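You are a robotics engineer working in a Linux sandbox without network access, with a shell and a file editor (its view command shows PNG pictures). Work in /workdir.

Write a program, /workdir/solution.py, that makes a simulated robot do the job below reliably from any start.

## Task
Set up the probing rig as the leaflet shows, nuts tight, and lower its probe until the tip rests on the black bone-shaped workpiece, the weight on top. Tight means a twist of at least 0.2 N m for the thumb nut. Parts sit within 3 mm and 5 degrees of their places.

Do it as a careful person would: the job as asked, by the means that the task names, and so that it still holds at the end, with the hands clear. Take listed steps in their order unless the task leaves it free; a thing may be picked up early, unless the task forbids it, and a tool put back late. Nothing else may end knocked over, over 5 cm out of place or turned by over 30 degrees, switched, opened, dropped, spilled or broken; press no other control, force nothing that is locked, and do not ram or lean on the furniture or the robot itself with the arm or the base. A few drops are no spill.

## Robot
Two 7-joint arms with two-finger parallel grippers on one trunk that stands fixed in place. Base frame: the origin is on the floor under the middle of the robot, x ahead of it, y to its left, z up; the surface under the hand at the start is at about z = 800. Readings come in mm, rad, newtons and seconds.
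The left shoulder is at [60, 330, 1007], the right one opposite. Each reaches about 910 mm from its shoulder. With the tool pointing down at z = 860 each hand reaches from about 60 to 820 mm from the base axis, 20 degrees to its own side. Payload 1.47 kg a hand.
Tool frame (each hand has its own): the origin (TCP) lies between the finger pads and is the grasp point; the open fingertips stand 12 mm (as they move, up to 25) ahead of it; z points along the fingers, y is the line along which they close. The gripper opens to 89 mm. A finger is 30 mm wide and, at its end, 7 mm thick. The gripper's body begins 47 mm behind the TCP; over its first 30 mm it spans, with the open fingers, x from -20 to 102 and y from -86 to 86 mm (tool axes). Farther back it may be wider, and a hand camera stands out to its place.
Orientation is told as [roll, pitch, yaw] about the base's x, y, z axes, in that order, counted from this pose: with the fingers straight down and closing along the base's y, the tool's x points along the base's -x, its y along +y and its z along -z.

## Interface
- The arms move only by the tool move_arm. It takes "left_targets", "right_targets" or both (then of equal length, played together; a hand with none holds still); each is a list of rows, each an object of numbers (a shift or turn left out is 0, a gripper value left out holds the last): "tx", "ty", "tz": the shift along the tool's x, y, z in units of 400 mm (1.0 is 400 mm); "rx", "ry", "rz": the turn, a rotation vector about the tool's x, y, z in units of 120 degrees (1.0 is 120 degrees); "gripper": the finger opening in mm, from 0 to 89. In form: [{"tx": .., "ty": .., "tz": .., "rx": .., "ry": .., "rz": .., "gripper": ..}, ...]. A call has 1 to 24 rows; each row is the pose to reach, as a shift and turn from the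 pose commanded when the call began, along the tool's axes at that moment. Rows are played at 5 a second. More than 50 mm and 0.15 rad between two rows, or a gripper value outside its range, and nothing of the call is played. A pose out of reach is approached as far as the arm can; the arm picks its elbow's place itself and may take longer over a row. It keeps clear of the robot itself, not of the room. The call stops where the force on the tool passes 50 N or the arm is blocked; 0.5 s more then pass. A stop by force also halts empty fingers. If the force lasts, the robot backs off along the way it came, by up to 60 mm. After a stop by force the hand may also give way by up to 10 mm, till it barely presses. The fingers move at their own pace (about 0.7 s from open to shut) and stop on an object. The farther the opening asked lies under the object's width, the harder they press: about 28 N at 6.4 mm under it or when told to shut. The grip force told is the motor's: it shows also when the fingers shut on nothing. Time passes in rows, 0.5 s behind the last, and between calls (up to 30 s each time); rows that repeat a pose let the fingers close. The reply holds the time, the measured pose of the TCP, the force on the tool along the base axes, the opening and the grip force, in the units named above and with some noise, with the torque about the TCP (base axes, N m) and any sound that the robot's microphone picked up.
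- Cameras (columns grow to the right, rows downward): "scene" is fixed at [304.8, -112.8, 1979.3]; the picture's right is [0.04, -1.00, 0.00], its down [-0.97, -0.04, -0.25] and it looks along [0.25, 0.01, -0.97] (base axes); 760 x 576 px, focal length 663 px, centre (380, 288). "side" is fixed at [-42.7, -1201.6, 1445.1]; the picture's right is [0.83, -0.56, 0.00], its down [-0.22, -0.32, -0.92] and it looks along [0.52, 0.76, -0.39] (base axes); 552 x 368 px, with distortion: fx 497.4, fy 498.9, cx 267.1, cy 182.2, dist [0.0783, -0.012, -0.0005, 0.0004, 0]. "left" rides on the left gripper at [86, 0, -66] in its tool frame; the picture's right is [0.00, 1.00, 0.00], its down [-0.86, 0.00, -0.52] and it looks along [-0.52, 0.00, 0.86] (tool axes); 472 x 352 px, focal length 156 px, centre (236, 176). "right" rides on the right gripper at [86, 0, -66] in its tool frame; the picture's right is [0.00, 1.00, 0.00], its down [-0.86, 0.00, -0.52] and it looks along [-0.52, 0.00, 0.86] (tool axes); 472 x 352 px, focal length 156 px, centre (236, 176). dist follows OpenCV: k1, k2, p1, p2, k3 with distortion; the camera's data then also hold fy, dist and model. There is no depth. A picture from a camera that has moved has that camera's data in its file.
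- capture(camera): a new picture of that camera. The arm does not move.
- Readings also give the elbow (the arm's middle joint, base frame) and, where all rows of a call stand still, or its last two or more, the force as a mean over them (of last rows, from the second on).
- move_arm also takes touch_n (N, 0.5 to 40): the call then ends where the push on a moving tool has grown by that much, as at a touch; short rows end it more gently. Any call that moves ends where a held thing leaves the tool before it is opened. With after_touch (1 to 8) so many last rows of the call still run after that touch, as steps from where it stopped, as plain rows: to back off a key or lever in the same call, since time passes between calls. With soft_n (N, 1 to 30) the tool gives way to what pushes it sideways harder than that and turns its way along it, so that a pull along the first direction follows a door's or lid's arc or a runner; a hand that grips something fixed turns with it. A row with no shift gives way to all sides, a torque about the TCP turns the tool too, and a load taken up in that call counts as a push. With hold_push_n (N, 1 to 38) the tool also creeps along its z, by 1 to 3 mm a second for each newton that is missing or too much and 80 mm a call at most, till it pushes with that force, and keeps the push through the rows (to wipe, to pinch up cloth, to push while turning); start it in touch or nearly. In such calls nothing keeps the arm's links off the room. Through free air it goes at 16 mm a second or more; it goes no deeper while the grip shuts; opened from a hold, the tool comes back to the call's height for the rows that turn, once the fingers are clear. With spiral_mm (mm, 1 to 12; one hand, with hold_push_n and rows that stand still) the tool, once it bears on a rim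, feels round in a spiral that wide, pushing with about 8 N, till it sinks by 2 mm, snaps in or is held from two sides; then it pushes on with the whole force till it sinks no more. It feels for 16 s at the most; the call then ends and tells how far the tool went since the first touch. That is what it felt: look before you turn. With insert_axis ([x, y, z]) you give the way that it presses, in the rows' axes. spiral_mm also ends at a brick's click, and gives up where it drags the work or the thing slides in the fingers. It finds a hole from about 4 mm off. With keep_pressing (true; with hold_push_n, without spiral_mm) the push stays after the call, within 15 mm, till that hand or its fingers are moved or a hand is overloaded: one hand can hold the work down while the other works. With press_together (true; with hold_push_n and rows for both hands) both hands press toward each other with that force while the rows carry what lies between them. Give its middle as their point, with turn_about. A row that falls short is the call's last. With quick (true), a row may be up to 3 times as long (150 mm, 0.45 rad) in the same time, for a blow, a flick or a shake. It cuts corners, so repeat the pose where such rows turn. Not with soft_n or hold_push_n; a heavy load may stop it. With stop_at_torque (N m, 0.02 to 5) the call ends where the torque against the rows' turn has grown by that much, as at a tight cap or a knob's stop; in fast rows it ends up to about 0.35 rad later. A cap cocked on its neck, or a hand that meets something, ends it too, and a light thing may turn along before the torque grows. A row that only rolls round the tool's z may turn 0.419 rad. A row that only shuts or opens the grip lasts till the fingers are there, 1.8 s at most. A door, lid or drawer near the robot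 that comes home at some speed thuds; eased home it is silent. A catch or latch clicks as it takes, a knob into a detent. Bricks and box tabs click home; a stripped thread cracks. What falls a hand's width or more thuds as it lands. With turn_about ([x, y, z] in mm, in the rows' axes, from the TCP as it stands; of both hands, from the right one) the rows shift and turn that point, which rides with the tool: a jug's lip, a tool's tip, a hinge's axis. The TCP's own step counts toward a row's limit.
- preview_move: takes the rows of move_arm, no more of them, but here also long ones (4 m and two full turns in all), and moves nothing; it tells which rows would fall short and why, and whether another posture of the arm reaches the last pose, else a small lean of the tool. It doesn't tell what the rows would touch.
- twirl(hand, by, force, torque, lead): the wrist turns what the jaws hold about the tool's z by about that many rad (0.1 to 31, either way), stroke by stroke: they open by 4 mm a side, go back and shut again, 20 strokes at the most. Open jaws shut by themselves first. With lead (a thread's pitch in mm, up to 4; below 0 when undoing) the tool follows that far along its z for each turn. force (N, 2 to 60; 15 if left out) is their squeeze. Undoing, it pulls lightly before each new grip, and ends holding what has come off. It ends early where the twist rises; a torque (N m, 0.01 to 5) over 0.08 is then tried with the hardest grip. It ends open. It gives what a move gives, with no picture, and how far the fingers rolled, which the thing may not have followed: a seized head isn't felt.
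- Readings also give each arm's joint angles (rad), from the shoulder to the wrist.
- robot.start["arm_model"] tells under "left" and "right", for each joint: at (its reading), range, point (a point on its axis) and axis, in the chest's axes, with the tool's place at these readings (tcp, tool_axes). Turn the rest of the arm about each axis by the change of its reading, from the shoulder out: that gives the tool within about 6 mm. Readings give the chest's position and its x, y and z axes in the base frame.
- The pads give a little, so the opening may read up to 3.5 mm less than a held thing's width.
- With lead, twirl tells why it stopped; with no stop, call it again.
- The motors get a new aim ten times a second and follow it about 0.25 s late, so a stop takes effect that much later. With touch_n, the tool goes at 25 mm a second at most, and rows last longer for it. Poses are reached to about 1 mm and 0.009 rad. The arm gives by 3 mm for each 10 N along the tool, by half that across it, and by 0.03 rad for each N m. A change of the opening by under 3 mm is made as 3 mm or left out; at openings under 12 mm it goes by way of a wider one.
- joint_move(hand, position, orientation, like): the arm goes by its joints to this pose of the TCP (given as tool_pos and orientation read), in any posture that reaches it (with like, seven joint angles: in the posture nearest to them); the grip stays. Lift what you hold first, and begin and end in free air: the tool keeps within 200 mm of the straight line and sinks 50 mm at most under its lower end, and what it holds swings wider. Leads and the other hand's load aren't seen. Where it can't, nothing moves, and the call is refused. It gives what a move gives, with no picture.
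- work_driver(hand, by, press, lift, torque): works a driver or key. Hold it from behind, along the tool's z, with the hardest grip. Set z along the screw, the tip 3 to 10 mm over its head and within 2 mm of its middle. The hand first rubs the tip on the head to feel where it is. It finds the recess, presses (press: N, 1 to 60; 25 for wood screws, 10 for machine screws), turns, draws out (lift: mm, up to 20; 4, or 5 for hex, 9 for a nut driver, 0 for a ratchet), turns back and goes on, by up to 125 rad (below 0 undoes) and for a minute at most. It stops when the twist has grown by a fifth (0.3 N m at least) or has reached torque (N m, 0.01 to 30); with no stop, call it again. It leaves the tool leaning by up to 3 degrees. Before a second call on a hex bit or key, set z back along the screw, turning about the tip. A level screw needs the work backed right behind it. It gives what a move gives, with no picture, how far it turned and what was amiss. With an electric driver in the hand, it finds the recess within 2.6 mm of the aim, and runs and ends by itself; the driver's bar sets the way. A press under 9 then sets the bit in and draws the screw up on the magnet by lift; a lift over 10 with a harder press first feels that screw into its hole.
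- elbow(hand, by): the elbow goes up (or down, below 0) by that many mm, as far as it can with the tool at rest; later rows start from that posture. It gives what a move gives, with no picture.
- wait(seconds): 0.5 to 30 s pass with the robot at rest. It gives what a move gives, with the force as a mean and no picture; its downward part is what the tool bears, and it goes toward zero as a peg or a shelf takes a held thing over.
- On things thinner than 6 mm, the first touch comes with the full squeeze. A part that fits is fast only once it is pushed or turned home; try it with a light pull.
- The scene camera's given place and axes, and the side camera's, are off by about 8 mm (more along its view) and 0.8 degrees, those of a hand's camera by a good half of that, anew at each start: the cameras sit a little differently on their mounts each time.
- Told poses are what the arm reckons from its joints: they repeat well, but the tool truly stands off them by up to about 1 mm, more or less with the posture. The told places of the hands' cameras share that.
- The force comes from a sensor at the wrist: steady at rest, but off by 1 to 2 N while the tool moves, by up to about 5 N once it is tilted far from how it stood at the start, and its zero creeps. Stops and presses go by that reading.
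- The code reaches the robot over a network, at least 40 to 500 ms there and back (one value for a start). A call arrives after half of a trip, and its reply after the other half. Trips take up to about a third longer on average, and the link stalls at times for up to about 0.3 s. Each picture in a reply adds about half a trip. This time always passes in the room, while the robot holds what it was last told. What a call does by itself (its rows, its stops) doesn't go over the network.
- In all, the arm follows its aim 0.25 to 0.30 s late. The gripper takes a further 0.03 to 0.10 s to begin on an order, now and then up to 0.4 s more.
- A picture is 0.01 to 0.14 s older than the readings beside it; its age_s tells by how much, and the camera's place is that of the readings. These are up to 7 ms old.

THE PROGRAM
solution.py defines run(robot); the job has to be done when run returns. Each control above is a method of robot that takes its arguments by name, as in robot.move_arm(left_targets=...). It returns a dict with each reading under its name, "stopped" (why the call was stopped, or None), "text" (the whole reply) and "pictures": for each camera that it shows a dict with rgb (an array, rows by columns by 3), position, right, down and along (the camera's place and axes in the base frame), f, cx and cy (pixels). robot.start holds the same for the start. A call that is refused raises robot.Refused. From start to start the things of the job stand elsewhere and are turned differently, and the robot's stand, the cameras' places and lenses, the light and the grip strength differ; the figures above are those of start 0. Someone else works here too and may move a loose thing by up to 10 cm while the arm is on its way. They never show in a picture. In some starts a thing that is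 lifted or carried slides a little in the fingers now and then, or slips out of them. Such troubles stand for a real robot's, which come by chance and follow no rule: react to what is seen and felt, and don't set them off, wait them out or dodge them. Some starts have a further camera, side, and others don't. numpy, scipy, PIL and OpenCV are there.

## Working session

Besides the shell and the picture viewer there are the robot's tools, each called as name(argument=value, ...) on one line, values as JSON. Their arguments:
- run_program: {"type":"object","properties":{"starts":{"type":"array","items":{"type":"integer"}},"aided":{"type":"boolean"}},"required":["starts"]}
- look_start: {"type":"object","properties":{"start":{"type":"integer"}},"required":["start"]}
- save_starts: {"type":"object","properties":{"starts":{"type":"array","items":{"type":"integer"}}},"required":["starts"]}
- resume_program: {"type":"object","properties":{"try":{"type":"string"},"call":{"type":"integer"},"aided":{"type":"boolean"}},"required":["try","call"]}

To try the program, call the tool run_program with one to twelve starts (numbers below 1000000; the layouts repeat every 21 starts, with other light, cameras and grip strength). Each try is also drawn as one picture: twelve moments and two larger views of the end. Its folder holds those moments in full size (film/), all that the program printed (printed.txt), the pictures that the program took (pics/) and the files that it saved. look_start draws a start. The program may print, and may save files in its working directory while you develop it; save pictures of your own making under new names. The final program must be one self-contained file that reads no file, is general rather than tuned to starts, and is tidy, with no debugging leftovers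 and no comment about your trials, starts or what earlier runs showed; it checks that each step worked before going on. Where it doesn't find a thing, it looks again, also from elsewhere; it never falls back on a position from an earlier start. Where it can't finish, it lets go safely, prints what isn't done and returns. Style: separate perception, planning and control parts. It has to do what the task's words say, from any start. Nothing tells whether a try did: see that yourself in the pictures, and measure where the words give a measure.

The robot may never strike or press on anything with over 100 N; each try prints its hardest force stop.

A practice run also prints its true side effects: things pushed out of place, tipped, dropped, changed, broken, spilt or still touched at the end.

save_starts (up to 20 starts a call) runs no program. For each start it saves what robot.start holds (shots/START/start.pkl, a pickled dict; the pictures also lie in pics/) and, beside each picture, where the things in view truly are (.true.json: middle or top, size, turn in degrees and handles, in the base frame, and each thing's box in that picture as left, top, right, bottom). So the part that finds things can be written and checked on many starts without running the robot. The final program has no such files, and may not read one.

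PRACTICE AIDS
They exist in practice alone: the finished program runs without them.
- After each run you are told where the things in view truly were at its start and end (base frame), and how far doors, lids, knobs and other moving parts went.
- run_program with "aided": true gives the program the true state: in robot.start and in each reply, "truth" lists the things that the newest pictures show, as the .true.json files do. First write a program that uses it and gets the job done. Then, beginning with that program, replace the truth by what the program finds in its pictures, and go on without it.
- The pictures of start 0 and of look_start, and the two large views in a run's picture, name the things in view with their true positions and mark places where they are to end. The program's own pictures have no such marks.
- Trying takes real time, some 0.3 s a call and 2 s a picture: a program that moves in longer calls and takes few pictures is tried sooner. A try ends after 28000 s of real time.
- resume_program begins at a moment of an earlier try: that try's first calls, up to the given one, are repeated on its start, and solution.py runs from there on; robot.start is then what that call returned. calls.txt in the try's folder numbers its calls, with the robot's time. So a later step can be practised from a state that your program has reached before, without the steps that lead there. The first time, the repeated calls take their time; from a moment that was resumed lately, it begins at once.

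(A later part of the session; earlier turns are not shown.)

```bash
cd /workdir && cat src/f_job.py
```

```text
# ======================================================================================================================
# The job
# ======================================================================================================================

# Vantages are (turn from straight ahead, distance, lean); sights and areas are told for the bench's left side.
BASE_VANTAGES = [(0.0, 260.0, 0.3), (-2.2, 190.0, 0.0), (-1.2, 190.0, 0.5), (0.0, 190.0, 0.0), (1.2, 190.0, 0.5),
                 (2.2, 190.0, 0.0)]
WIDE_VANTAGES = [(-2.0, 190.0, 0.1), (-0.8, 190.0, 0.4), (0.0, 220.0, 0.0), (0.8, 190.0, 0.4), (2.0, 190.0, 0.1)]
CLOSE_VANTAGES = [(-1.3, 135.0, 0.25), (0.0, 135.0, 0.1), (1.3, 135.0, 0.25)]
SIDE_VANTAGES = [(-1.0, 160.0, 1.2), (0.0, 160.0, 1.2), (1.0, 160.0, 1.2)]
TRAY_SIGHTS = [(-110, 190), (-10, 190), (85, 190), (85, 330), (-10, 330), (-110, 330), (-110, 470), (-10, 470), (85, 470)]
OUTER_SIGHTS = [(40, 560), (-130, 580), (-270, 500), (-270, 340), (-270, 180), (-270, 30), (-130, 30), (10, 30), (140, 60)]
TRAY_AREA, WHOLE_AREA = ((-200.0, 150.0), (60.0, 600.0)), ((-370.0, 200.0), (-40.0, 660.0))
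MOST_SETBACKS, MOST_ACTIONS, MOST_DRAGS = 9, 45, 3

# How far the probe may lean at first and after each time that it was set upright, and how much more under the weight.
LEAN_LIMITS, LADEN_LEAN = np.radians([2.8, 3.0, 3.3, 3.6, 4.0, 4.5]), np.radians(0.9)


class Job:
    """Carries out the leaflet's steps, one hand at a time."""

    def __init__(self, robot):
        self.robot = robot
        self.troubles = (Setback, robot.Refused)
        self.hands = [Hand(robot, "left"), Hand(robot, "right")]
        self.hand = self.hands[0]
        self.world = self.planner = self.move = self.stance = self.base_home = None
        self.tightened, self.drags, self.truings = [], 0, 0

    def take_turn(self, hand):
        """Gets the other hand out of the way."""
        for other in self.hands:
            if other is not hand:
                other.park(self.world.terrain())
        self.hand = hand
        return hand

    # Looking

    def take_bearings(self):
        """Finds the bench, the base, the true seats of the hands' cameras, the trays and the parts."""
        for overview in self.overviews():
            try:
                self.world = World(overview)
                for side, hand in enumerate(self.hands):
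                    self.survey_side(side, self.find_base(self.take_turn(hand)))
            except self.troubles as trouble:
                print(f"Looking again: {trouble}")
                continue
            self.world.unexplored = []
            self.planner, self.base_home = Planner(self.world, [hand.arm for hand in self.hands]), self.world.base[:3, 3]
            return
        raise Setback("the bench and the base were not made out")

    def overviews(self):
        """Views of the whole bench: from the scene camera, then from each hand held high."""
        unknown = Terrain(TABLE_LEVEL + 170.0, [])
        for looker in (None, *self.hands, None):
            for hand in self.hands:
                hand.park(unknown)
            if looker:
                looker.look_from(unknown, np.array([560.0, 0.0, TABLE_LEVEL]), [(0.0, 430.0, 0.3)])
            camera = looker.name if looker else "scene"
            picture = self.robot.capture(camera=camera)["pictures"][camera]
            yield View(picture, told_camera(picture))

    def find_base(self, hand):
        """Looks at the base from all round, which also shows how the hand's camera sits."""
        world = self.world
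        hand.seat = np.eye(4)
        views = hand.look_from(world.terrain(), world.base[:3, 3], BASE_VANTAGES)
        if len(views) < 3:
            raise Setback("the base is out of reach")
        first = find_print(views[0], world.base, 35.0, np.radians([-3.0, 0.0, 3.0, 177.0, 180.0, 183.0]))
        guess = pose([*first.pose[:2, 3], world.base[2, 3]], about("z", heading(first.pose)))
        fits = [first] + [find_print(view, guess, 25.0, np.zeros(1)) for view in views[1:]]
        sightings = [(view, found) for view, found in zip(views, fits) if found.support > 0.3]
        if len(sightings) < 3:
            raise Setback("the base's pattern was not made out")
        world.base, hand.seat = calibrate(sightings, guess)
        for view in views:
            view.correct(hand.seat)
        return views

    def look_over(self, side, sights):
        hand, terrain, views = self.take_turn(self.hands[side]), self.world.terrain(), []
        for k, (x, y) in enumerate(sights):
            target = apply(self.world.bench, [x, (1 - 2 * side) * y, 10.0])
            views += hand.look_from(terrain, target, [(1.0 if k % 2 else -1.0, 180.0, 0.1)])
        return views

    def survey_side(self, side, views):
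        """Finds one tray and the parts that belong on it, looking further afield for any that are not near it."""
        world = self.world
        views = views + self.look_over(side, TRAY_SIGHTS)
        world.trays[side] = find_plate(TRAY, views, world.bench @ pose([*TRAY_PLACES[side], 0.0]), 70.0, 0.15).pose
        if side == 0:
            world.bench = find_plate(BOARD, views, world.bench, 45.0, 0.05).pose
        else:
            world.missed.append(world.probe_in_tube())
        for sights, area in (([], TRAY_AREA), (OUTER_SIGHTS, WHOLE_AREA)):
            if any(world.lacking(shape) for shape in TRAY_PARTS[side]):
                views += self.look_over(side, sights)
                for shape in TRAY_PARTS[side]:
                    world.search(shape, views, world.table_points(side, area))
        world.clear_missed(STEPS[0], views)

    def look_round(self, spot, vantages):
        """Views of a spot by the nearer hand, and by the other if those are too few."""
        views = []
        for hand in sorted(self.hands, key=lambda hand: apart(hand.arm.shoulder, spot) - 60.0 * (hand is self.hand)):
            if len(views) < 3:
                views += self.take_turn(hand).look_from(self.world.terrain(), spot, vantages)
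        if not views:
            raise Setback("a place cannot be looked at")
        return views

    def examine(self, step, part):
        """Finds a doubtful part anew in close views."""
        part.examined = True
        views = self.look_round(part.centre, CLOSE_VANTAGES)
        self.world.miss(part)
        self.world.review(step, views, part.centre, 35.0)
        if not any(apart(other.centre, part.centre) < 45.0 for other in self.world.at_hand(part.shape)):
            self.world.decoys.append(part)

    def sweep(self, step):
        """Searches the whole table for a step's part, at last also taking faint signs and parts that lie on others."""
        world = self.world
        with world.unsure_of(apply(world.bench, at_height(TABLE_OUTLINE, 0.0))[:, :2], step):
            self.hand.rise(world.terrain())
            sides = [self.look_over(side, TRAY_SIGHTS + OUTER_SIGHTS) for side in range(2)]
        for (least, on_top), (side, views) in itertools.product(
                [(World.SURE, False), (World.LIKELY, False), (World.LIKELY, True), (0.26, False)], enumerate(sides)):
            if not world.at_hand(step.shape):
                world.search(step.shape, views, world.table_points(side, WHOLE_AREA), least, on_top)
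        world.clear_missed(step, sides[0] + sides[1])
        if not world.at_hand(step.shape):
            raise Setback(f"the {step.shape.name} was not found", world.goal(step)[:3, 3])

    # Handling

    def draw_base_near(self, step):
        """Drags the base a little way by a stud whose nut could not be turned where it stands; tells whether it did."""
        world = self.world
        if self.drags >= MOST_DRAGS or not any(mate in STUDS for mate in step.mates):
            return False
        if (way := self.planner.drawing_near(LONGEST_DRAG - apart(world.base[:3, 3], self.base_home))) is None:
            return False
        self.drags += 1
        number, stance, pull = way
        hand = self.take_turn(self.hands[number])
        hand.grip(WIDE_OPEN)
        over = hand.lift_to_clear(stance.tool, world.base[2, 3] + STUD_HEIGHT)
        hand.hover(world.terrain(), stance, over)
        hand.glide(raised(stance.tool, over))
        hand.glide(stance.tool)
        hand.drag(pull)
        world.base = shifted(world.base, (hand.tool[:3, 3] - stance.tool[:3, 3]) * [1.0, 1.0, 0.0])
        hand.glide(raised(hand.aim, over))
        self.recover(step, world.base[:3, 3])
        return True

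    def nudge(self, step, part):
        """Draws a part that cannot be grasped where it lies towards more room, and looks where it has got to."""
        world = self.world
        number, self.stance, shift = self.planner.nudging(part)
        hand, tool = self.take_turn(self.hands[number]), self.stance.tool
        hand.grip(0.0)
        hand.hover(world.terrain(), self.stance, 30.0)
        hand.glide(raised(tool, 12.0))
        met = hand.nudge(tool, shift)
        moved = (hand.tool[:3, 3] - tool[:3, 3]) * [1.0, 1.0, 0.0]
        part.pose = shifted(part.pose, moved)
        world.miss(part)
        hand.glide(raised(hand.aim, 20.0), 20.0)
        if not met:
            world.decoys.append(part)
            raise Setback(f"the fingers did not meet the {part.shape.name}", part.centre)
        self.recover(step, part.centre - moved / 2)

    def pick(self, hand, part, move):
        """Takes a part if two looks on the way down show that it is where it was; tells whether it did."""
        world, self.move, self.stance, planned = self.world, move, move.pick, part.centre
        relative = inverse(part.pose) @ move.pick.tool
        hand.grip(move.width + PICK_GAP)
        over = hand.lift_to_clear(move.pick.tool, part.skin[:, 2].max())
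        hand.hover(world.terrain(), move.pick, over + 35.0)
        views = []
        for _ in range(2):
            views.append(hand.look())
            neighbours = [other for other in world.loose if not other.examined and other is not part]
            for missing in world.gone(neighbours, views) if world.follow_part(part, views) else [part]:
                world.miss(missing)
                raise Setback(f"the {missing.shape.name} is not where it was", missing.centre)
            if apart(part.centre, planned) > 6.0:
                hand.rise(world.terrain())
                return False
            hand.glide(raised(part.pose @ relative, over))
        tool = part.pose @ relative
        if hand.feel(tool):
            hand.line(raised(hand.aim, 0.7))
        short = inverse(hand.tool) @ tool
        if short[2, 3] > 5.0 or not hand.take(Part(part.shape, shifted(move.hold, short[:3, 3] * [1.0, 0.0, 1.0])), move.width):
            world.miss(part)
            if hand.opening < 3.0:
                world.decoys.append(part)
            raise Setback(f"the fingers did not get hold of the {part.shape.name}", part.centre)
        world.loose.remove(part)
        hand.rise(world.terrain(), max(20.0, move.source.depth + 8.0))
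        return True

    def carry(self, hand, move):
        """Brings the load over its target and checks how it sits in the fingers; gives the views taken on the way down."""
        self.stance = move.place
        hand.hover(self.world.terrain(), move.place, move.target.depth + 45.0)
        views = [hand.look()]
        hand.glide(raised(move.place.tool, move.target.depth + 20.0))
        views.append(hand.look())
        hand.load.pose = self.world.follow_load(hand.load, views, move.pick.tool[2, :3])
        return views

    def put_down(self, hand, move):
        world, shape = self.world, hand.load.shape
        self.carry(hand, move)
        tool = move.placing(move.target.frame, hand.load.pose)
        hand.glide(raised(tool, move.target.depth + 12.0))
        hand.feel(raised(tool, -4.0), 2.5, 1.5)
        frame = settled(shape, hand.tool @ hand.load.pose, world.ground())
        world.loose.append(Part(shape, frame, examined=move.target.gap < TIPPING_GAP))
        hand.let_go(move.target.gap)
        hand.rise(world.terrain(), 20.0)

    def mount(self, hand, move, step):
        """Sets the load in its place, and looks whether it stays there."""
        world = self.world
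        views = self.carry(hand, move)
        if not world.follow_base(views, hand.load):
            raise Setback("the base is not where it was", world.base[:3, 3])
        world.follow_mates(step, views, hand.load)
        tool = move.placing(world.goal(step), hand.load.pose)
        hand.glide(raised(tool, step.stroke + 12.0))
        if step.sways:
            hand.dab_home(dab_targets(tool, hand.load), step.stroke)
        else:
            hand.slide_home(raised(tool, step.thread), step.stroke - step.thread)
        if step.thread and move.source.grasps.axial[move.grasp]:
            hand.screw(max(0.0, ROLL_RANGE - hand.rolled))
        placed = Part(step.shape, raised(world.goal(step), step.thread))
        world.missed.append(placed)
        hand.let_go()
        views = [hand.look()]
        hand.rise(world.terrain(), 35.0)
        views.append(hand.look())
        if step.sways:
            views += self.look_round(apply(world.base, GUIDE_CENTRE), SIDE_VANTAGES)
        world.follow_base(views)
        found = world.find_on_place(step, views)
        if found.support < World.PRESENT or not world.in_place(step, found.pose):
            raise Setback(f"the {step.shape.name} is not seen in its place", world.goal(step)[:3, 3])
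        world.missed.remove(placed)
        world.mounted[step] = inverse(world.base) @ found.pose
        world.follow_swaying(views)

    def true_up(self, step):
        """Sets a part that leans in its guide upright, after taking off what lies on it."""
        world = self.world
        for later in [other for other in world.mounted if step in other.mates]:
            world.loose.append(Part(later.shape, world.base @ world.mounted.pop(later), examined=True))
        if in_the_way := world.in_the_way(step):
            self.shift(step, in_the_way[0], self.planner.clearing(in_the_way[0]), False)
            return
        self.truings += 1
        move = self.planner.on_the_spot(step)
        hand, self.stance = self.take_turn(self.hands[move.arm]), move.place
        hand.grip(WIDE_OPEN)
        over = hand.lift_to_clear(move.place.tool, world.goal(step)[2, 3] + step.shape.height)
        hand.hover(world.terrain(), move.place, over)
        world.follow_base([hand.look()])
        upright, leaning = world.upright(step), world.base @ world.mounted[step]
        tool = move.placing(upright, move.hold)
        hand.glide(raised(tool, over))
        hand.glide(tool)
        hand.true_up(6.0 + 12.0 * (tilt(leaning) > 0.12), righting(step.shape, leaning, upright, tool[:3, 1]))
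        hand.glide(raised(hand.aim, over))
        hand.rise(world.terrain())
        views = self.look_round(apply(world.base, GUIDE_CENTRE), SIDE_VANTAGES)
        world.follow_base(views)
        world.follow_swaying(views)

    def tighten(self, step):
        """Screws a nut down to its seat and makes it tight."""
        world = self.world
        move = self.planner.on_the_spot(step)
        hand, self.stance = self.take_turn(self.hands[move.arm]), move.place
        hand.grip(NUT_OPENING)
        hand.hover(world.terrain(), move.place, 45.0)
        if not world.follow_base([hand.look()]):
            raise Setback("the base is not where it was", world.base[:3, 3])
        tool = move.placing(world.goal(step), move.hold)
        hand.glide(raised(tool, 25.0))
        hand.glide(tool)
        hand.run_down(tool[:3, 3], step.thread)
        hand.glide(raised(hand.aim, 30.0))
        hand.grip(0.0)
        top = apply(world.goal(step), NUT.height * UP) - finger_reach(0.0) * tool[:3, 2]
        twist = 0.0
        for _ in range(3):
            if twist < 1.3 * TIGHT:
                twist = max(twist, hand.wring(top))
        if twist < 1.1 * TIGHT:
            raise Setback(f"the nut bore only {twist:.2f} N m")
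        world.mounted[step] = pose(step.place)
        self.tightened.append(step)
        hand.rise(world.terrain(), 20.0)

    # Getting on

    def finished(self, step):
        if not self.world or step not in self.world.mounted:
            return False
        if step.shape is PROBE:
            laden = any(step in other.mates for other in self.world.mounted)
            return tilt(self.world.mounted[step]) < LEAN_LIMITS[min(self.truings, len(LEAN_LIMITS) - 1)] + laden * LADEN_LEAN
        return not step.thread or step in self.tightened

    def lack(self, step):
        """What an unfinished step still needs, in words."""
        if not self.world or step not in self.world.mounted:
            return f"placing a {step.shape.name}"
        return f"tightening a {step.shape.name}" if step.thread else f"setting the {step.shape.name} upright"

    def due(self):
        return next((step for step in STEPS if not self.finished(step)), None)

    def shift(self, step, part, move, direct):
        """Takes a part directly to a step's place or to a rest or, where there is no move for it, nudges it."""
        if move is None:
            self.nudge(step, part)
        elif self.pick(self.take_turn(self.hands[move.arm]), part, move):
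            if direct:
                self.mount(self.hand, move, step)
            else:
                self.put_down(self.hand, move)

    def advance(self, step):
        """Does the next thing that the step needs."""
        world, self.stance = self.world, None
        if step in world.mounted and step.thread:
            self.tighten(step)
        elif step in world.mounted:
            self.true_up(step)
        elif world.doubtful():
            self.examine(step, min(world.doubtful(), key=lambda part: apart(part.centre, self.hand.tool[:3, 3])))
        elif not world.at_hand(step.shape):
            self.sweep(step)
        elif not self.draw_base_near(step):
            self.shift(step, *self.planner.next_move(step))

    def unload(self):
        """Sets aside what the hand holds or, if that fails, sets it down where it is."""
        hand = self.hand
        try:
            hand.loosen()
            if hand.load:
                depth = -self.world.terrain().headroom(apply(hand.tool, hand.load.skin), 9.0)
                hand.rise(self.world.terrain(), depth + 10.0)
                self.put_down(hand, self.planner.cut_short(self.move))
        except self.troubles:
            if hand.load:
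                hand.set_down()

    def recover(self, step, spot):
        """Frees the hand, and finds anew what lies round the spot where something went wrong."""
        world = self.world
        spot = np.r_[spot[:2], world.ground().height(spot) + 15.0]
        self.unload()
        with world.unsure_of(circle(140.0, spot[:2]), step):
            self.hand.rise(world.terrain())
            views = self.look_round(spot, WIDE_VANTAGES)
        world.review(step, views, spot, 150.0)

    def do(self, step):
        """Works at a step for as long as it is due, starting afresh after each setback."""
        setbacks, spot = 0, None
        for _ in range(MOST_ACTIONS):
            try:
                if spot is not None:
                    self.recover(step, spot)
                    spot = None
                if step is not self.due():
                    return
                self.advance(step)
            except self.troubles as trouble:
                setbacks += 1
                if setbacks > MOST_SETBACKS:
                    raise
                print(f"Trying again: {trouble}")
                if self.stance:
                    self.planner.shunned.append(self.stance.tool)
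                if spot is None:
                    spot = getattr(trouble, "spot", None)
                    spot = self.hand.tool[:3, 3] if spot is None else spot
        raise Setback(f"the {step.shape.name} did not get to its place")

    def retire(self):
        """Lets go of anything that is still held, and takes the hands clear."""
        try:
            self.unload()
            self.hand.rise(self.world.terrain())
            for hand in sorted(self.hands, key=lambda hand: hand is not self.hand):
                hand.park(self.world.terrain())
        except self.troubles as trouble:
            print(f"The hands may not be clear: {trouble}")


def run(robot):
    job = Job(robot)
    try:
        job.take_bearings()
        for _ in range(len(STEPS) + 8):
            if step := job.due():
                job.do(step)
    except job.troubles as trouble:
        print(f"Giving up: {trouble}")
    if job.world:
        job.retire()
    left = [job.lack(step) for step in STEPS if not job.finished(step)]
    print("Not done: " + ", ".join(left) if left else "The rig is set up.")
```

```bash
cd /workdir && cat src/e_control.py
```

```text
# ======================================================================================================================
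# Control
# ======================================================================================================================

ROLL_RANGE, NUT_OPENING = 2.6, 38.0
SIDEWAYS_GIVE = 0.15


class Hand:
    """One arm with its gripper and camera; `load` is the part that it holds, told in the tool's frame."""

    def __init__(self, robot, name):
        self.robot, self.name, self.reply = robot, name, robot.start
        self.arm = Arm(robot.start, name)
        self.aim = self.tool
        self.mount = inverse(self.tool) @ told_camera(robot.start["pictures"][name])
        self.seat = np.eye(4)
        self.load, self.load_width = None, 0.0

    def read(self, quantity):
        return np.array(self.reply[f"{self.name}_{quantity}"], float)

    @property
    def tool(self):
        return pose(self.read("tool_pos"), rotation_from_reading(self.read("orientation")))

    @property
    def joints(self):
        return self.read("joint angles")

    @property
    def rolled(self):
        """How far the wrist has turned the tool about its z from the middle of its range."""
        return self.arm.roll_sense * self.joints[6]

    @property
    def opening(self):
        return float(self.read("width"))

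    @property
    def load_skin(self):
        return self.load.skin[::3] if self.load else ()

    def height_over(self, frame):
        return self.tool[2, 3] - frame[2, 3]

    def call(self, control, aim, **arguments):
        """Makes a call, keeping track of the commanded pose and the load; tells why the call stopped early, if it did."""
        self.reply = getattr(self.robot, control)(**arguments)
        stopped = self.reply["stopped"]
        distance, angle = gap(aim, self.tool)
        self.aim = self.tool if stopped or distance > 2.5 or angle > 0.025 else aim
        if self.load and (self.opening < self.load_width - 5.0 or "left the tool" in str(stopped)):
            load, self.load = self.load, None
            self.wait(1.5)
            if self.opening > 3.0:
                self.load, self.load_width = load, self.opening
            raise Setback(f"the {load.shape.name} slipped", apply(self.tool, load.centre))
        return stopped

    def play(self, poses, opening=None, **options):
        rows = []
        for step in inverse(self.aim) @ np.array(poses):
            values = np.r_[step[:3, 3] / 400.0, turn_vector(step[:3, :3]) / np.radians(120.0)]
            rows.append(dict(zip(("tx", "ty", "tz", "rx", "ry", "rz"), values.tolist())))
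            if opening is not None:
                rows[-1]["gripper"] = float(np.clip(opening, 0.0, 89.0))
        return self.call("move_arm", poses[-1], **{f"{self.name}_targets": rows}, **options)

    def wait(self, seconds=0.5):
        self.call("wait", self.aim, seconds=seconds)

    def grip(self, opening):
        self.play([self.aim] * 2, opening)

    def line(self, target, step=25.0, **options):
        """Moves straight to a pose, in rows of about `step` mm."""
        distance, angle = gap(self.aim, target)
        count = int(np.clip(np.ceil(max(distance / step, angle / 0.1)), 1, 24))
        return self.play(between(self.aim, target, np.arange(1, count + 1) / count), **options)

    def feel(self, target, force=4.0, step=2.0):
        """Moves straight to a pose until something resists; tells whether something did."""
        legs = int(gap(self.aim, target)[0] // (24 * step)) + 1
        return any(self.line(leg, step, touch_n=force) for leg in between(self.aim, target, np.arange(1, legs + 1) / legs))

    def glide(self, target, force=8.0):
        """Moves straight to a pose through what should be free air."""
        if self.feel(target, force, 5.0):
            raise Setback("the hand met something on its way")

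    def roll(self, angle, shift=np.zeros(3), step=0.3, **options):
        """Turns about the tool's own axis, with a small shift on the way."""
        count = int(max(abs(angle) / step, np.linalg.norm(shift) / 2.0)) + 1
        shares = np.arange(1, count + 1) / count
        return self.play(shifted(self.aim @ pose(np.zeros(3), about("z", shares * angle)), np.outer(shares, shift)), **options)

    def swing(self, joints, tool=None):
        """Goes by the joints to a posture, in as many legs as the arm takes."""
        tool = self.arm.forward(joints[None])[0][0] if tool is None else tool
        change = np.abs(joints - self.joints).max()
        if change < 2.0:
            try:
                if self.call("joint_move", tool, hand=self.name, position=tool[:3, 3].tolist(),
                             orientation=reading_from_rotation(tool[:3, :3]).tolist(), like=joints.tolist()):
                    raise Setback("the arm was stopped on its way", self.tool[:3, 3])
                return
            except self.robot.Refused:
                if change < 0.4:
                    raise
        self.swing((self.joints + joints) / 2)
        if np.abs(joints - self.joints).max() > 0.9 * change:
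            raise Setback("the arm did not take the posture that it was to")
        self.swing(joints, tool)

    def try_travel(self, terrain, tool, joints):
        """Goes through free air to a pose in the given posture; tells whether there was a way."""
        route = plan_route(self.arm, terrain, self.joints, joints, self.opening, self.load_skin)
        for posture in route or ():
            self.swing(posture, tool if posture is joints else None)
        return route is not None

    def travel(self, terrain, tool, joints):
        if not self.try_travel(terrain, tool, joints):
            raise Setback("there is no clear way for the arm")

    def hover(self, terrain, stance, height):
        """Travels to a place at least so far over a stance."""
        self.travel(terrain, *plan_perch(self.arm, terrain, stance.tool, stance.joints, height, self.opening, self.load_skin))

    def rise(self, terrain, height=0.0):
        """Goes up by at least `height` and until the arm is free to travel, straight for as long as it can."""
        start = self.aim
        perch = plan_perch(self.arm, terrain, start, self.joints, height, self.opening, self.load_skin)[0]
        ladder = raised(start, np.linspace(0.0, perch[2, 3] - start[2, 3], 9))
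        reached = np.sum(np.cumprod(np.isfinite(self.arm.solve(ladder[1:], self.joints)[1])))
        for target in (ladder[reached], perch):
            if gap(self.aim, target)[0] > 3.0:
                self.glide(target, 12.0)

    def park(self, terrain):
        if gap(self.tool, self.arm.rest)[0] > 20.0:
            self.travel(terrain, self.arm.rest, self.arm.solve(self.arm.rest[None])[0][0])

    def look(self):
        self.wait()
        picture = self.robot.capture(camera=self.name)["pictures"][self.name]
        return View(picture, self.tool @ self.mount, self.seat, self.tool, self.opening)

    def look_from(self, terrain, target, vantages):
        """Views of a point from each (turn from straight ahead, distance, lean) that the arm can get to."""
        views = []
        for turned, distance, lean in vantages:
            facing = np.arctan2(*(target - self.arm.shoulder)[1::-1]) + turned
            vantage = plan_view(self.arm, terrain, target, facing, distance, lean, self.opening, self.load_skin)
            if vantage is not None and self.try_travel(terrain, *vantage):
                views.append(self.look())
        return views

    def lift_to_clear(self, tool, top):
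        """How far over this pose the tool has to be for the fingers to pass over the height `top`."""
        return max(0.0, top + 6.0 - apply(tool, hand_skin(round(self.opening))[0])[:, 2].min())

    def take(self, load, width):
        """Shuts the fingers on a part that is this wide between them; tells whether they hold it."""
        self.grip(0.0)
        if width - 5.0 < self.opening < width + 3.0:
            self.load, self.load_width = load, self.opening
        return self.load is not None

    def loosen(self):
        """Opens fingers that are shut on anything but a load."""
        if not self.load and (self.read("grasp_force") > 4.0 or self.opening < 3.0):
            self.grip(self.opening + 2.5 + RELEASE_GAP)

    def let_go(self, room=RELEASE_GAP):
        """Opens the fingers and takes them up past the part that they held."""
        top = apply(self.tool, self.load.skin)[:, 2].max()
        self.load = None
        self.grip(self.opening + 2.5 + room)
        self.glide(raised(self.aim, self.lift_to_clear(self.tool, top)))

    def set_down(self):
        """Lowers the load onto whatever is under it, and lets it go."""
        lowest = apply(self.tool, self.load.skin)[:, 2].min()
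        self.feel(raised(self.aim, min(-3.0, TABLE_LEVEL - lowest - 10.0)), 2.5, 1.5)
        self.let_go()

    def slide_home(self, target, stroke):
        """Lowers the load until it bottoms, feeling round for the opening where it lands on a rim."""
        for _ in range(3):
            self.feel(raised(self.aim, target[2, 3] - 3.5 - self.aim[2, 3]))
            before = self.height_over(target)
            if before < 2.5:
                return
            self.play([self.aim] * 2, hold_push_n=10.0, spiral_mm=4.0, insert_axis=(target[:3, :3].T @ -UP).tolist())
            self.line(raised(self.aim, 4.0))
            self.aim = self.tool
            self.feel(raised(self.aim, -6.0))
            if before - self.height_over(target) < 1.5:
                break
        if self.height_over(target) > min(stroke - 3.0, 10.0):
            raise Setback(f"the {self.load.shape.name} did not go home")

    def dab(self, target, stroke):
        """Lowers the load towards a pose; tells whether it went into its opening, and lifts it off the rim if not."""
        self.feel(raised(target, stroke + 4.0))
        if self.feel(raised(target, min(stroke - 6.0, 12.0)), 3.0) and self.height_over(target) > stroke - 10.0:
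            self.line(raised(self.aim, 4.0))
            return False
        return True

    def dab_home(self, targets, stroke):
        """Lowers the load gently until it bottoms, at the first of the targets where it finds its opening."""
        target = next((target for target in targets if self.dab(target, stroke)), None)
        if target is None:
            raise Setback(f"the {self.load.shape.name} did not find its opening")
        for force in (1.5, 3.0, 5.0):
            if self.height_over(target) > 2.5:
                self.feel(raised(target, -9.0), force, 0.9)
        if self.height_over(target) > 12.5:
            raise Setback(f"the {self.load.shape.name} did not go home")

    def true_up(self, lift, correction):
        """Lifts the part between the fingers a little, moves it by `correction` and sets it down again."""
        opening, start = self.opening, self.aim
        self.grip(0.0)
        self.feel(raised(start, lift), 8.0)
        self.line(raised(correction @ start, lift), 2.0)
        self.feel(raised(self.aim, -lift - 4.0), 1.0, 0.8)
        self.grip(self.opening + 4.0)
        self.grip(opening)

    def nudge(self, tool, shift):
        """Presses the shut fingertips on what they should meet at a pose, and draws it along as far as it comes easily.

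        Tells whether they met anything."""
        if not self.feel(raised(tool, -9.0), 3.0, 1.5):
            return False
        self.line(raised(self.aim, -2.5))
        if self.feel(shifted(self.aim, shift), 10.0, 3.0):
            self.line(shifted(self.aim, -2.0 * unit(shift)))
        return True

    def drag(self, pull):
        """Pulls something heavy along the table, as far as it comes without force, and eases off again."""
        start, way, length = self.tool[:3, 3], unit(pull), np.linalg.norm(pull)
        for _ in range(int(length / 6.0) + 6):
            left = length - (self.tool[:3, 3] - start) @ way
            if left < 1.5 or abs(self.read("contact_force") @ way) > 40.0:
                break
            self.line(shifted(self.aim, min(left, 6.0) * way), 2.0)
        self.line(shifted(self.aim, -22.0 * way), 6.0)
        self.aim = self.tool

    def screw(self, angle):
        """Turns a gripped nut along its thread; tells whether it came to a stop."""
        return self.roll(angle, -angle / (2 * np.pi) * THREAD_PITCH * UP, stop_at_torque=0.12)

    def run_down(self, seat, thread):
        """Turns the nut between the open fingers down to its seat, stroke by stroke; `seat` is the tool's place there."""
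        sink = ROLL_RANGE / np.pi * THREAD_PITCH
        for _ in range(int(thread / sink) + 3):
            self.roll(-ROLL_RANGE - self.rolled, seat + sink * UP - self.aim[:3, 3], 0.38)
            self.grip(0.0)
            if abs(self.opening - 2 * NUT.radius) > 5.0:
                raise Setback("the fingers did not close on the nut")
            stopped = self.screw(2 * ROLL_RANGE)
            self.grip(NUT_OPENING)
            if stopped:
                return

    def wring(self, top):
        """Presses the shut fingertips on a nut's top and turns, which gives more twist than their grip on its rim does.

        `top` is the tool's place when they touch the seated nut. Gives the twist that the nut bore."""
        self.roll(-self.rolled, step=0.38)
        self.glide(pose(top + 10.0 * UP, self.aim[:3, :3]))
        self.wait()
        idle_force, idle_torque = self.read("contact_force"), self.read("wrist_torque")
        self.feel(raised(self.aim, -17.0))
        if not -5.0 < self.tool[2, 3] - top[2] < 3.0:
            raise Setback("the nut is not on its seat")
        self.play([self.aim] * 10, hold_push_n=38.0)
        twist = 0.0
        for _ in range(5):
            pushed = (self.read("contact_force") - idle_force) * [1.0, 1.0, 0.0]
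            self.roll(0.12, SIDEWAYS_GIVE * pushed, 0.07, hold_push_n=38.0)
            twist = max(twist, (idle_torque - self.read("wrist_torque")) @ self.tool[:3, 2])
        for _ in range(5):
            if self.tool[2, 3] < top[2] + 8.0:
                self.line(raised(self.aim, 15.0), 5.0)
        return twist
```

run_program(starts=[104,106,109,111,117,125,108,121])

```text
start 104: the program ran to its end; ended at 2826 s after 1787 calls; force stops 0; side effects: none; picture: runs/029_start104/film.png
truly, at the start (base frame, mm): probing base middle [670.0, 26.0, 858.0], turned -87.0 degrees; locating dowel middle [541.0, 187.0, 821.0], turned 77.0 degrees; locating dowel middle [564.0, 325.0, 827.0], turned 156.0 degrees; locating dowel middle [632.0, 189.0, 827.0], turned -174.0 degrees; locating dowel middle [681.0, 308.0, 827.0], turned -156.0 degrees; locating dowel middle [617.0, 477.0, 806.0], turned -1.0 degrees; bone-shaped workpiece middle [730.0, 379.0, 819.0], turned -90.0 degrees; bowed workpiece middle [738.0, 224.0, 819.0], turned 103.0 degrees; round workpiece middle [657.0, 401.0, 819.0], turned 157.0 degrees; datum ball middle [549.0, 281.0, 828.0], turned -65.0 degrees; bridge column middle [698.0, -308.0, 842.0], turned 142.0 degrees; bridge column middle [611.0, -414.0, 842.0], turned 127.0 degrees; probe bridge middle [769.0, -373.0, 815.0], turned 88.0 degrees; guide bush middle [647.0, -277.0, 818.0], turned -69.0 degrees; plunger probe middle [659.0, -216.0, 879.0], turned -90.0 degrees; probe weight middle [545.0, -379.0, 811.0], turned -180.0 degrees
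truly, at the end (base frame, mm): probing base middle [657.0, 18.0, 858.0], turned -94.0 degrees; locating dowel middle [700.0, 54.0, 827.0], turned -50.0 degrees; locating dowel middle [694.0, -25.0, 827.0], turned 118.0 degrees; locating dowel middle [608.0, 54.0, 827.0], turned 149.0 degrees; locating dowel middle [613.0, 113.0, 827.0], turned 0.0 degrees; locating dowel middle [610.0, -10.0, 827.0], turned -177.0 degrees; bone-shaped workpiece middle [697.0, 19.0, 831.0], turned -94.0 degrees; bowed workpiece middle [618.0, 83.0, 831.0], turned -96.0 degrees; round workpiece middle [611.0, -10.0, 831.0], turned 92.0 degrees; datum ball middle [605.0, -76.0, 835.0], turned -101.0 degrees; bridge column middle [705.0, 115.0, 854.0], turned 82.0 degrees; bridge column middle [689.0, -85.0, 854.0], turned 156.0 degrees; probe bridge middle [697.0, 15.0, 896.0], turned 85.0 degrees; guide bush middle [697.0, 16.0, 903.0], turned -157.0 degrees; plunger probe middle [697.0, 16.0, 917.0], turned -76.0 degrees; probe weight middle [496.0, -332.0, 807.0], turned -177.0 degrees
Trying again: the dowel is not seen in its place
Trying again: the hand met something on its way
Trying again: the hand met something on its way
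Trying again: the hand met something on its way
Trying again: the hand met something on its way
Trying again: the hand met something on its way
Trying again: the fingers did not get hold of the dowel
Trying again: the fingers did not get hold of the dowel
Trying again: the fingers did not get hold of the dowel
Trying again: the fingers did not get hold of the dowel
Trying again: the bridge slipped
Trying again: the weight is not where it was
Trying again: there is no way to take the weight
Trying again: there is no way to take the weight
Trying again: there is no way to take the weight
Trying again: there is no way to take the weight
Trying again: there is no way to take the weight
Trying again: there is no way to take the weight
Trying again: there is no way to take the weight
Trying again: there is no way to take the weight
Trying again: there is no way to take the weight
Giving up: there is no way to take the weight
Not done: placing a weight

start 106: the program ran to its end; ended at 5065 s after 2958 calls; force stops 0; side effects: none; picture: runs/029_start106/film.png
truly, at the start (base frame, mm): probing base middle [560.0, 65.0, 858.0], turned -90.0 degrees; locating dowel middle [490.0, 475.0, 827.0], turned -90.0 degrees; locating dowel middle [473.0, 367.0, 827.0], turned 26.0 degrees; locating dowel middle [521.0, 502.0, 827.0], turned -16.0 degrees; locating dowel middle [566.0, 339.0, 827.0], turned -117.0 degrees; locating dowel middle [434.0, 301.0, 806.0], turned 90.0 degrees; bone-shaped workpiece middle [668.0, 462.0, 819.0], turned -121.0 degrees; bowed workpiece middle [628.0, 285.0, 819.0], turned -90.0 degrees; round workpiece middle [561.0, 428.0, 819.0], turned 163.0 degrees; datum ball middle [485.0, 519.0, 828.0], turned 108.0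 degrees; bridge column middle [403.0, -319.0, 811.0], turned 92.0 degrees; bridge column middle [588.0, -366.0, 842.0], turned -37.0 degrees; probe bridge middle [635.0, -235.0, 822.0], turned -90.0 degrees; guide bush middle [576.0, -130.0, 818.0], turned -98.0 degrees; plunger probe middle [516.0, -120.0, 830.0], turned 154.0 degrees; probe weight middle [525.0, -388.0, 811.0], turned 47.0 degrees
truly, at the end (base frame, mm): probing base middle [560.0, 65.0, 858.0], turned -90.0 degrees; locating dowel middle [508.0, 97.0, 827.0], turned -135.0 degrees; locating dowel middle [600.0, 25.0, 827.0], turned 87.0 degrees; locating dowel middle [508.0, 157.0, 827.0], turned -42.0 degrees; locating dowel middle [600.0, 105.0, 827.0], turned -178.0 degrees; locating dowel middle [515.0, 33.0, 827.0], turned 73.0 degrees; bone-shaped workpiece middle [600.0, 68.0, 831.0], turned -90.0 degrees; bowed workpiece middle [516.0, 126.0, 831.0], turned -90.0 degrees; round workpiece middle [516.0, 33.0, 831.0], turned 102.0 degrees; datum ball middle [855.0, 399.0, 811.0], turned -37.0 degrees; bridge column middle [403.0, -319.0, 811.0], turned 92.0 degrees; bridge column middle [588.0, -366.0, 842.0], turned -37.0 degrees; probe bridge middle [635.0, -235.0, 822.0], turned -90.0 degrees; guide bush middle [576.0, -130.0, 818.0], turned -98.0 degrees; plunger probe middle [519.0, -121.0, 829.0], turned 154.0 degrees; probe weight middle [525.0, -388.0, 811.0], turned 47.0 degrees
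Trying again: the fingers did not get hold of the dowel
Trying again: the datum ball slipped
Trying again: the datum ball slipped
Trying again: the datum ball was not found
Trying again: the datum ball was not found
Trying again: the datum ball was not found
Trying again: the datum ball was not found
Trying again: the datum ball was not found
Trying again: the datum ball was not found
Trying again: the datum ball was not found
Giving up: the datum ball was not found
Not done: placing a datum ball, placing a column, placing a column, placing a bridge, placing a thumb nut, placing a thumb nut, placing a guide bush, placing a probe, placing a weight

start 109: the program ran to its end; ended at 1454 s after 913 calls; force stops 0; side effects: none; picture: runs/029_start109/film.png
truly, at the start (base frame, mm): probing base middle [483.0, 132.0, 858.0], turned -9.0 degrees; locating dowel middle [457.0, 488.0, 827.0], turned 34.0 degrees; locating dowel middle [671.0, 318.0, 821.0], turned 107.0 degrees; locating dowel middle [444.0, 368.0, 821.0], turned 17.0 degrees; locating dowel middle [433.0, 267.0, 806.0], turned 109.0 degrees; locating dowel middle [540.0, 491.0, 827.0], turned 79.0 degrees; bone-shaped workpiece middle [650.0, 517.0, 819.0], turned 93.0 degrees; bowed workpiece middle [545.0, 307.0, 819.0], turned 91.0 degrees; round workpiece middle [544.0, 394.0, 819.0], turned 174.0 degrees; datum ball middle [443.0, 530.0, 828.0], turned 8.0 degrees; bridge column middle [539.0, -251.0, 817.0], turned -144.0 degrees; bridge column middle [541.0, -369.0, 811.0], turned -5.0 degrees; probe bridge middle [635.0, -185.0, 822.0], turned -90.0 degrees; guide bush middle [578.0, -33.0, 813.0], turned 101.0 degrees; plunger probe middle [533.0, -173.0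, 824.0], turned -35.0 degrees; probe weight middle [464.0, -303.0, 813.0], turned -114.0 degrees
truly, at the end (base frame, mm): probing base middle [483.0, 132.0, 858.0], turned -9.0 degrees; locating dowel middle [528.0, 166.0, 827.0], turned -146.0 degrees; locating dowel middle [384.0, 95.0, 827.0], turned 47.0 degrees; locating dowel middle [449.0, 178.0, 827.0], turned 1.0 degrees; locating dowel middle [508.0, 83.0, 827.0], turned 153.0 degrees; locating dowel middle [444.0, 86.0, 827.0], turned 34.0 degrees; bone-shaped workpiece middle [485.0, 173.0, 831.0], turned -9.0 degrees; bowed workpiece middle [415.0, 98.0, 831.0], turned -8.0 degrees; round workpiece middle [508.0, 83.0, 831.0], turned 85.0 degrees; datum ball middle [573.0, 73.0, 835.0], turned -66.0 degrees; bridge column middle [588.0, 158.0, 854.0], turned -101.0 degrees; bridge column middle [390.0, 187.0, 854.0], turned -175.0 degrees; probe bridge middle [489.0, 172.0, 896.0], turned 171.0 degrees; guide bush middle [488.0, 172.0, 904.0], turned 117.0 degrees; plunger probe middle [487.0, 173.0, 917.0], turned 59.0 degrees; probe weight middle [484.0, 174.0, 981.0], turned -68.0 degrees
Trying again: the probe is not where it was
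Trying again: the probe is not seen in its place
The rig is set up.

start 111: the program ran to its end; ended at 1784 s after 1139 calls; force stops 0; side effects: none; picture: runs/029_start111/film.png
truly, at the start (base frame, mm): probing base middle [660.0, -35.0, 858.0], turned -90.0 degrees; locating dowel middle [534.0, 186.0, 806.0], turned -96.0 degrees; locating dowel middle [641.0, 239.0, 827.0], turned 158.0 degrees; locating dowel middle [629.0, 274.0, 827.0], turned 46.0 degrees; locating dowel middle [775.0, 256.0, 821.0], turned -122.0 degrees; locating dowel middle [679.0, 217.0, 827.0], turned 35.0 degrees; bone-shaped workpiece middle [745.0, 353.0, 819.0], turned 151.0 degrees; bowed workpiece middle [728.0, 185.0, 819.0], turned -90.0 degrees; round workpiece middle [562.0, 135.0, 819.0], turned 115.0 degrees; datum ball middle [516.0, 384.0, 811.0], turned -87.0 degrees; bridge column middle [638.0, -356.0, 842.0], turned -128.0 degrees; bridge column middle [513.0, -394.0, 811.0], turned 90.0 degrees; probe bridge middle [735.0, -335.0, 822.0], turned -90.0 degrees; guide bush middle [684.0, -184.0, 813.0], turned -73.0 degrees; plunger probe middle [583.0, -298.0, 827.0], turned 138.0 degrees; probe weight middle [594.0, -485.0, 811.0], turned 10.0 degrees
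truly, at the end (base frame, mm): probing base middle [652.0, -30.0, 858.0], turned -86.0 degrees; locating dowel middle [610.0, -65.0, 827.0], turned 145.0 degrees; locating dowel middle [695.0, -67.0, 827.0], turned 162.0 degrees; locating dowel middle [594.0, 57.0, 827.0], turned 20.0 degrees; locating dowel middle [598.0, -2.0, 827.0], turned -147.0 degrees; locating dowel middle [689.0, 12.0, 827.0], turned 84.0 degrees; bone-shaped workpiece middle [692.0, -23.0, 831.0], turned -86.0 degrees; bowed workpiece middle [604.0, 28.0, 831.0], turned -86.0 degrees; round workpiece middle [610.0, -65.0, 831.0], turned 106.0 degrees; datum ball middle [615.0, -131.0, 835.0], turned -155.0 degrees; bridge column middle [685.0, 72.0, 854.0], turned -95.0 degrees; bridge column middle [700.0, -127.0, 854.0], turned 58.0 degrees; probe bridge middle [692.0, -27.0, 896.0], turned 94.0 degrees; guide bush middle [691.0, -27.0, 904.0], turned 172.0 degrees; plunger probe middle [690.0, -27.0, 917.0], turned 86.0 degrees; probe weight middle [688.0, -26.0, 981.0], turned 37.0 degrees
Trying again: the weight slipped
The rig is set up.

start 117: the program ran to its end; ended at 2090 s after 1101 calls; force stops 0; side effects: none; picture: runs/029_start117/film.png
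truly, at the start (base frame, mm): probing base middle [501.0, 10.0, 858.0], turned -169.0 degrees; locating dowel middle [566.0, 310.0, 827.0], turned 43.0 degrees; locating dowel middle [571.0, 401.0, 827.0], turned -156.0 degrees; locating dowel middle [560.0, 203.0, 827.0], turned 92.0 degrees; locating dowel middle [507.0, 361.0, 827.0], turned -17.0 degrees; locating dowel middle [481.0, 337.0, 827.0], turned -91.0 degrees; bone-shaped workpiece middle [643.0, 426.0, 819.0], turned -59.0 degrees; bowed workpiece middle [628.0, 235.0, 819.0], turned -90.0 degrees; round workpiece middle [442.0, 201.0, 817.0], turned -177.0 degrees; datum ball middle [512.0, 425.0, 834.0], turned -64.0 degrees; bridge column middle [535.0, -191.0, 842.0], turned 176.0 degrees; bridge column middle [580.0, -170.0, 842.0], turned -94.0 degrees; probe bridge middle [634.0, -285.0, 822.0], turned -87.0 degrees; guide bush middle [490.0, -309.0, 818.0], turned -87.0 degrees; plunger probe middle [588.0, -553.0, 821.0], turned -80.0 degrees; probe weight middle [518.0, -367.0, 813.0], turned -132.0 degrees
truly, at the end (base frame, mm): probing base middle [501.0, 10.0, 858.0], turned -169.0 degrees; locating dowel middle [469.0, -37.0, 827.0], turned 28.0 degrees; locating dowel middle [522.0, 68.0, 827.0], turned 177.0 degrees; locating dowel middle [548.0, -21.0, 827.0], turned -29.0 degrees; locating dowel middle [461.0, 49.0, 827.0], turned -45.0 degrees; locating dowel middle [581.0, 79.0, 827.0], turned -136.0 degrees; bone-shaped workpiece middle [513.0, -28.0, 831.0], turned -168.0 degrees; bowed workpiece middle [553.0, 66.0, 831.0], turned -168.0 degrees; round workpiece middle [461.0, 49.0, 831.0], turned 170.0 degrees; datum ball middle [396.0, 35.0, 835.0], turned -124.0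 degrees; bridge column middle [607.0, -9.0, 854.0], turned -168.0 degrees; bridge column middle [411.0, -48.0, 854.0], turned -64.0 degrees; probe bridge middle [508.0, -28.0, 896.0], turned -169.0 degrees; guide bush middle [509.0, -27.0, 904.0], turned -39.0 degrees; plunger probe middle [509.0, -27.0, 917.0], turned -3.0 degrees; probe weight middle [510.0, -24.0, 981.0], turned -76.0 degrees
Trying again: the column is not seen in its place
The rig is set up.

start 125: the program ran to its end; ended at 1758 s after 1055 calls; force stops 0; side effects: none; picture: runs/029_start125/film.png
truly, at the start (base frame, mm): probing base middle [670.0, 26.0, 858.0], turned -87.0 degrees; locating dowel middle [541.0, 187.0, 821.0], turned 78.0 degrees; locating dowel middle [564.0, 325.0, 827.0], turned 156.0 degrees; locating dowel middle [632.0, 189.0, 827.0], turned -174.0 degrees; locating dowel middle [681.0, 308.0, 827.0], turned -155.0 degrees; locating dowel middle [617.0, 477.0, 806.0], turned -1.0 degrees; bone-shaped workpiece middle [730.0, 379.0, 819.0], turned -90.0 degrees; bowed workpiece middle [738.0, 224.0, 819.0], turned 103.0 degrees; round workpiece middle [657.0, 401.0, 819.0], turned 157.0 degrees; datum ball middle [549.0, 281.0, 828.0], turned -65.0 degrees; bridge column middle [698.0, -308.0, 842.0], turned 142.0 degrees; bridge column middle [611.0, -414.0, 842.0], turned 127.0 degrees; probe bridge middle [769.0, -373.0, 815.0], turned 88.0 degrees; guide bush middle [647.0, -277.0, 818.0], turned -69.0 degrees; plunger probe middle [659.0, -216.0, 879.0], turned -90.0 degrees; probe weight middle [545.0, -379.0, 811.0], turned -180.0 degrees
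truly, at the end (base frame, mm): probing base middle [657.0, 18.0, 858.0], turned -95.0 degrees; locating dowel middle [700.0, 54.0, 827.0], turned -49.0 degrees; locating dowel middle [613.0, 113.0, 827.0], turned 119.0 degrees; locating dowel middle [607.0, 54.0, 827.0], turned 154.0 degrees; locating dowel middle [694.0, -25.0, 827.0], turned 152.0 degrees; locating dowel middle [610.0, -10.0, 827.0], turned -176.0 degrees; bone-shaped workpiece middle [697.0, 18.0, 831.0], turned -95.0 degrees; bowed workpiece middle [618.0, 83.0, 831.0], turned -96.0 degrees; round workpiece middle [610.0, -10.0, 831.0], turned 90.0 degrees; datum ball middle [604.0, -76.0, 835.0], turned -101.0 degrees; bridge column middle [689.0, -85.0, 854.0], turned -92.0 degrees; bridge column middle [705.0, 115.0, 854.0], turned 172.0 degrees; probe bridge middle [697.0, 15.0, 896.0], turned 85.0 degrees; guide bush middle [696.0, 14.0, 904.0], turned -51.0 degrees; plunger probe middle [696.0, 14.0, 917.0], turned -75.0 degrees; probe weight middle [694.0, 12.0, 981.0], turned -17.0 degrees
Trying again: the dowel slipped
Trying again: the column slipped
The rig is set up.

start 108: the program ran to its end; ended at 1540 s after 894 calls; force stops 0; side effects: none; picture: runs/029_start108/film.png
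truly, at the start (base frame, mm): probing base middle [549.0, 13.0, 858.0], turned 7.0 degrees; locating dowel middle [707.0, 318.0, 827.0], turned -42.0 degrees; locating dowel middle [674.0, 318.0, 827.0], turned -72.0 degrees; locating dowel middle [563.0, 365.0, 827.0], turned -73.0 degrees; locating dowel middle [645.0, 379.0, 827.0], turned 11.0 degrees; locating dowel middle [576.0, 317.0, 827.0], turned -88.0 degrees; bone-shaped workpiece middle [642.0, 465.0, 818.0], turned -168.0 degrees; bowed workpiece middle [631.0, 216.0, 819.0], turned 67.0 degrees; round workpiece middle [713.0, 368.0, 819.0], turned -92.0 degrees; datum ball middle [717.0, 193.0, 834.0], turned 51.0 degrees; bridge column middle [545.0, -219.0, 842.0], turned 25.0 degrees; bridge column middle [714.0, -131.0, 836.0], turned -25.0 degrees; probe bridge middle [685.0, -285.0, 822.0], turned -90.0 degrees; guide bush middle [625.0, -374.0, 818.0], turned -93.0 degrees; plunger probe middle [609.0, -216.0, 879.0], turned -90.0 degrees; probe weight middle [498.0, -410.0, 812.0], turned 114.0 degrees
truly, at the end (base frame, mm): probing base middle [549.0, 13.0, 858.0], turned 7.0 degrees; locating dowel middle [587.0, -28.0, 827.0], turned -72.0 degrees; locating dowel middle [584.0, 57.0, 827.0], turned 138.0 degrees; locating dowel middle [524.0, -43.0, 827.0], turned -118.0 degrees; locating dowel middle [505.0, 47.0, 827.0], turned -18.0 degrees; locating dowel middle [465.0, -50.0, 827.0], turned -122.0 degrees; bone-shaped workpiece middle [541.0, 52.0, 831.0], turned 7.0 degrees; bowed workpiece middle [494.0, -40.0, 831.0], turned 7.0 degrees; round workpiece middle [587.0, -28.0, 831.0], turned -121.0 degrees; datum ball middle [652.0, -20.0, 835.0], turned -21.0 degrees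; bridge column middle [644.0, 65.0, 854.0], turned 56.0 degrees; bridge column middle [445.0, 40.0, 854.0], turned 5.0 degrees; probe bridge middle [544.0, 53.0, 896.0], turned -173.0 degrees; guide bush middle [545.0, 53.0, 904.0], turned -74.0 degrees; plunger probe middle [546.0, 52.0, 917.0], turned -56.0 degrees; probe weight middle [548.0, 51.0, 981.0], turned 170.0 degrees
Trying again: the thumb nut slipped
Trying again: the weight slipped
The rig is set up.

start 121: the program ran to its end; ended at 1958 s after 936 calls; force stops 0; side effects: none; picture: runs/029_start121/film.png
truly, at the start (base frame, mm): probing base middle [660.0, -35.0, 858.0], turned -90.0 degrees; locating dowel middle [661.0, 387.0, 827.0], turned -77.0 degrees; locating dowel middle [559.0, 244.0, 827.0], turned -136.0 degrees; locating dowel middle [760.0, 119.0, 821.0], turned -37.0 degrees; locating dowel middle [616.0, 387.0, 827.0], turned -125.0 degrees; locating dowel middle [644.0, 340.0, 827.0], turned 33.0 degrees; bone-shaped workpiece middle [756.0, 382.0, 819.0], turned -106.0 degrees; bowed workpiece middle [728.0, 185.0, 819.0], turned -90.0 degrees; round workpiece middle [641.0, 248.0, 819.0], turned 126.0 degrees; datum ball middle [570.0, 415.0, 828.0], turned 176.0 degrees; bridge column middle [541.0, -299.0, 836.0], turned -8.0 degrees; bridge column middle [557.0, -228.0, 842.0], turned 45.0 degrees; probe bridge middle [735.0, -335.0, 822.0], turned -90.0 degrees; guide bush middle [524.0, -380.0, 814.0], turned 90.0 degrees; plunger probe middle [667.0, -332.0, 827.0], turned 143.0 degrees; probe weight middle [590.0, -435.0, 813.0], turned -90.0 degrees
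truly, at the end (base frame, mm): probing base middle [652.0, -30.0, 858.0], turned -86.0 degrees; locating dowel middle [598.0, -3.0, 827.0], turned -102.0 degrees; locating dowel middle [689.0, 13.0, 827.0], turned -132.0 degrees; locating dowel middle [695.0, -67.0, 827.0], turned -14.0 degrees; locating dowel middle [609.0, -66.0, 827.0], turned -110.0 degrees; locating dowel middle [593.0, 57.0, 827.0], turned 8.0 degrees; bone-shaped workpiece middle [691.0, -23.0, 831.0], turned -86.0 degrees; bowed workpiece middle [603.0, 28.0, 831.0], turned -86.0 degrees; round workpiece middle [609.0, -66.0, 831.0], turned 100.0 degrees; datum ball middle [614.0, -131.0, 835.0], turned 119.0 degrees; bridge column middle [700.0, -127.0, 854.0], turned 4.0 degrees; bridge column middle [684.0, 73.0, 854.0], turned 73.0 degrees; probe bridge middle [692.0, -27.0, 896.0], turned -86.0 degrees; guide bush middle [691.0, -27.0, 904.0], turned -159.0 degrees; plunger probe middle [690.0, -27.0, 917.0], turned 175.0 degrees; probe weight middle [688.0, -27.0, 981.0], turned -47.0 degrees
Trying again: the probe slipped
The rig is set up.
```

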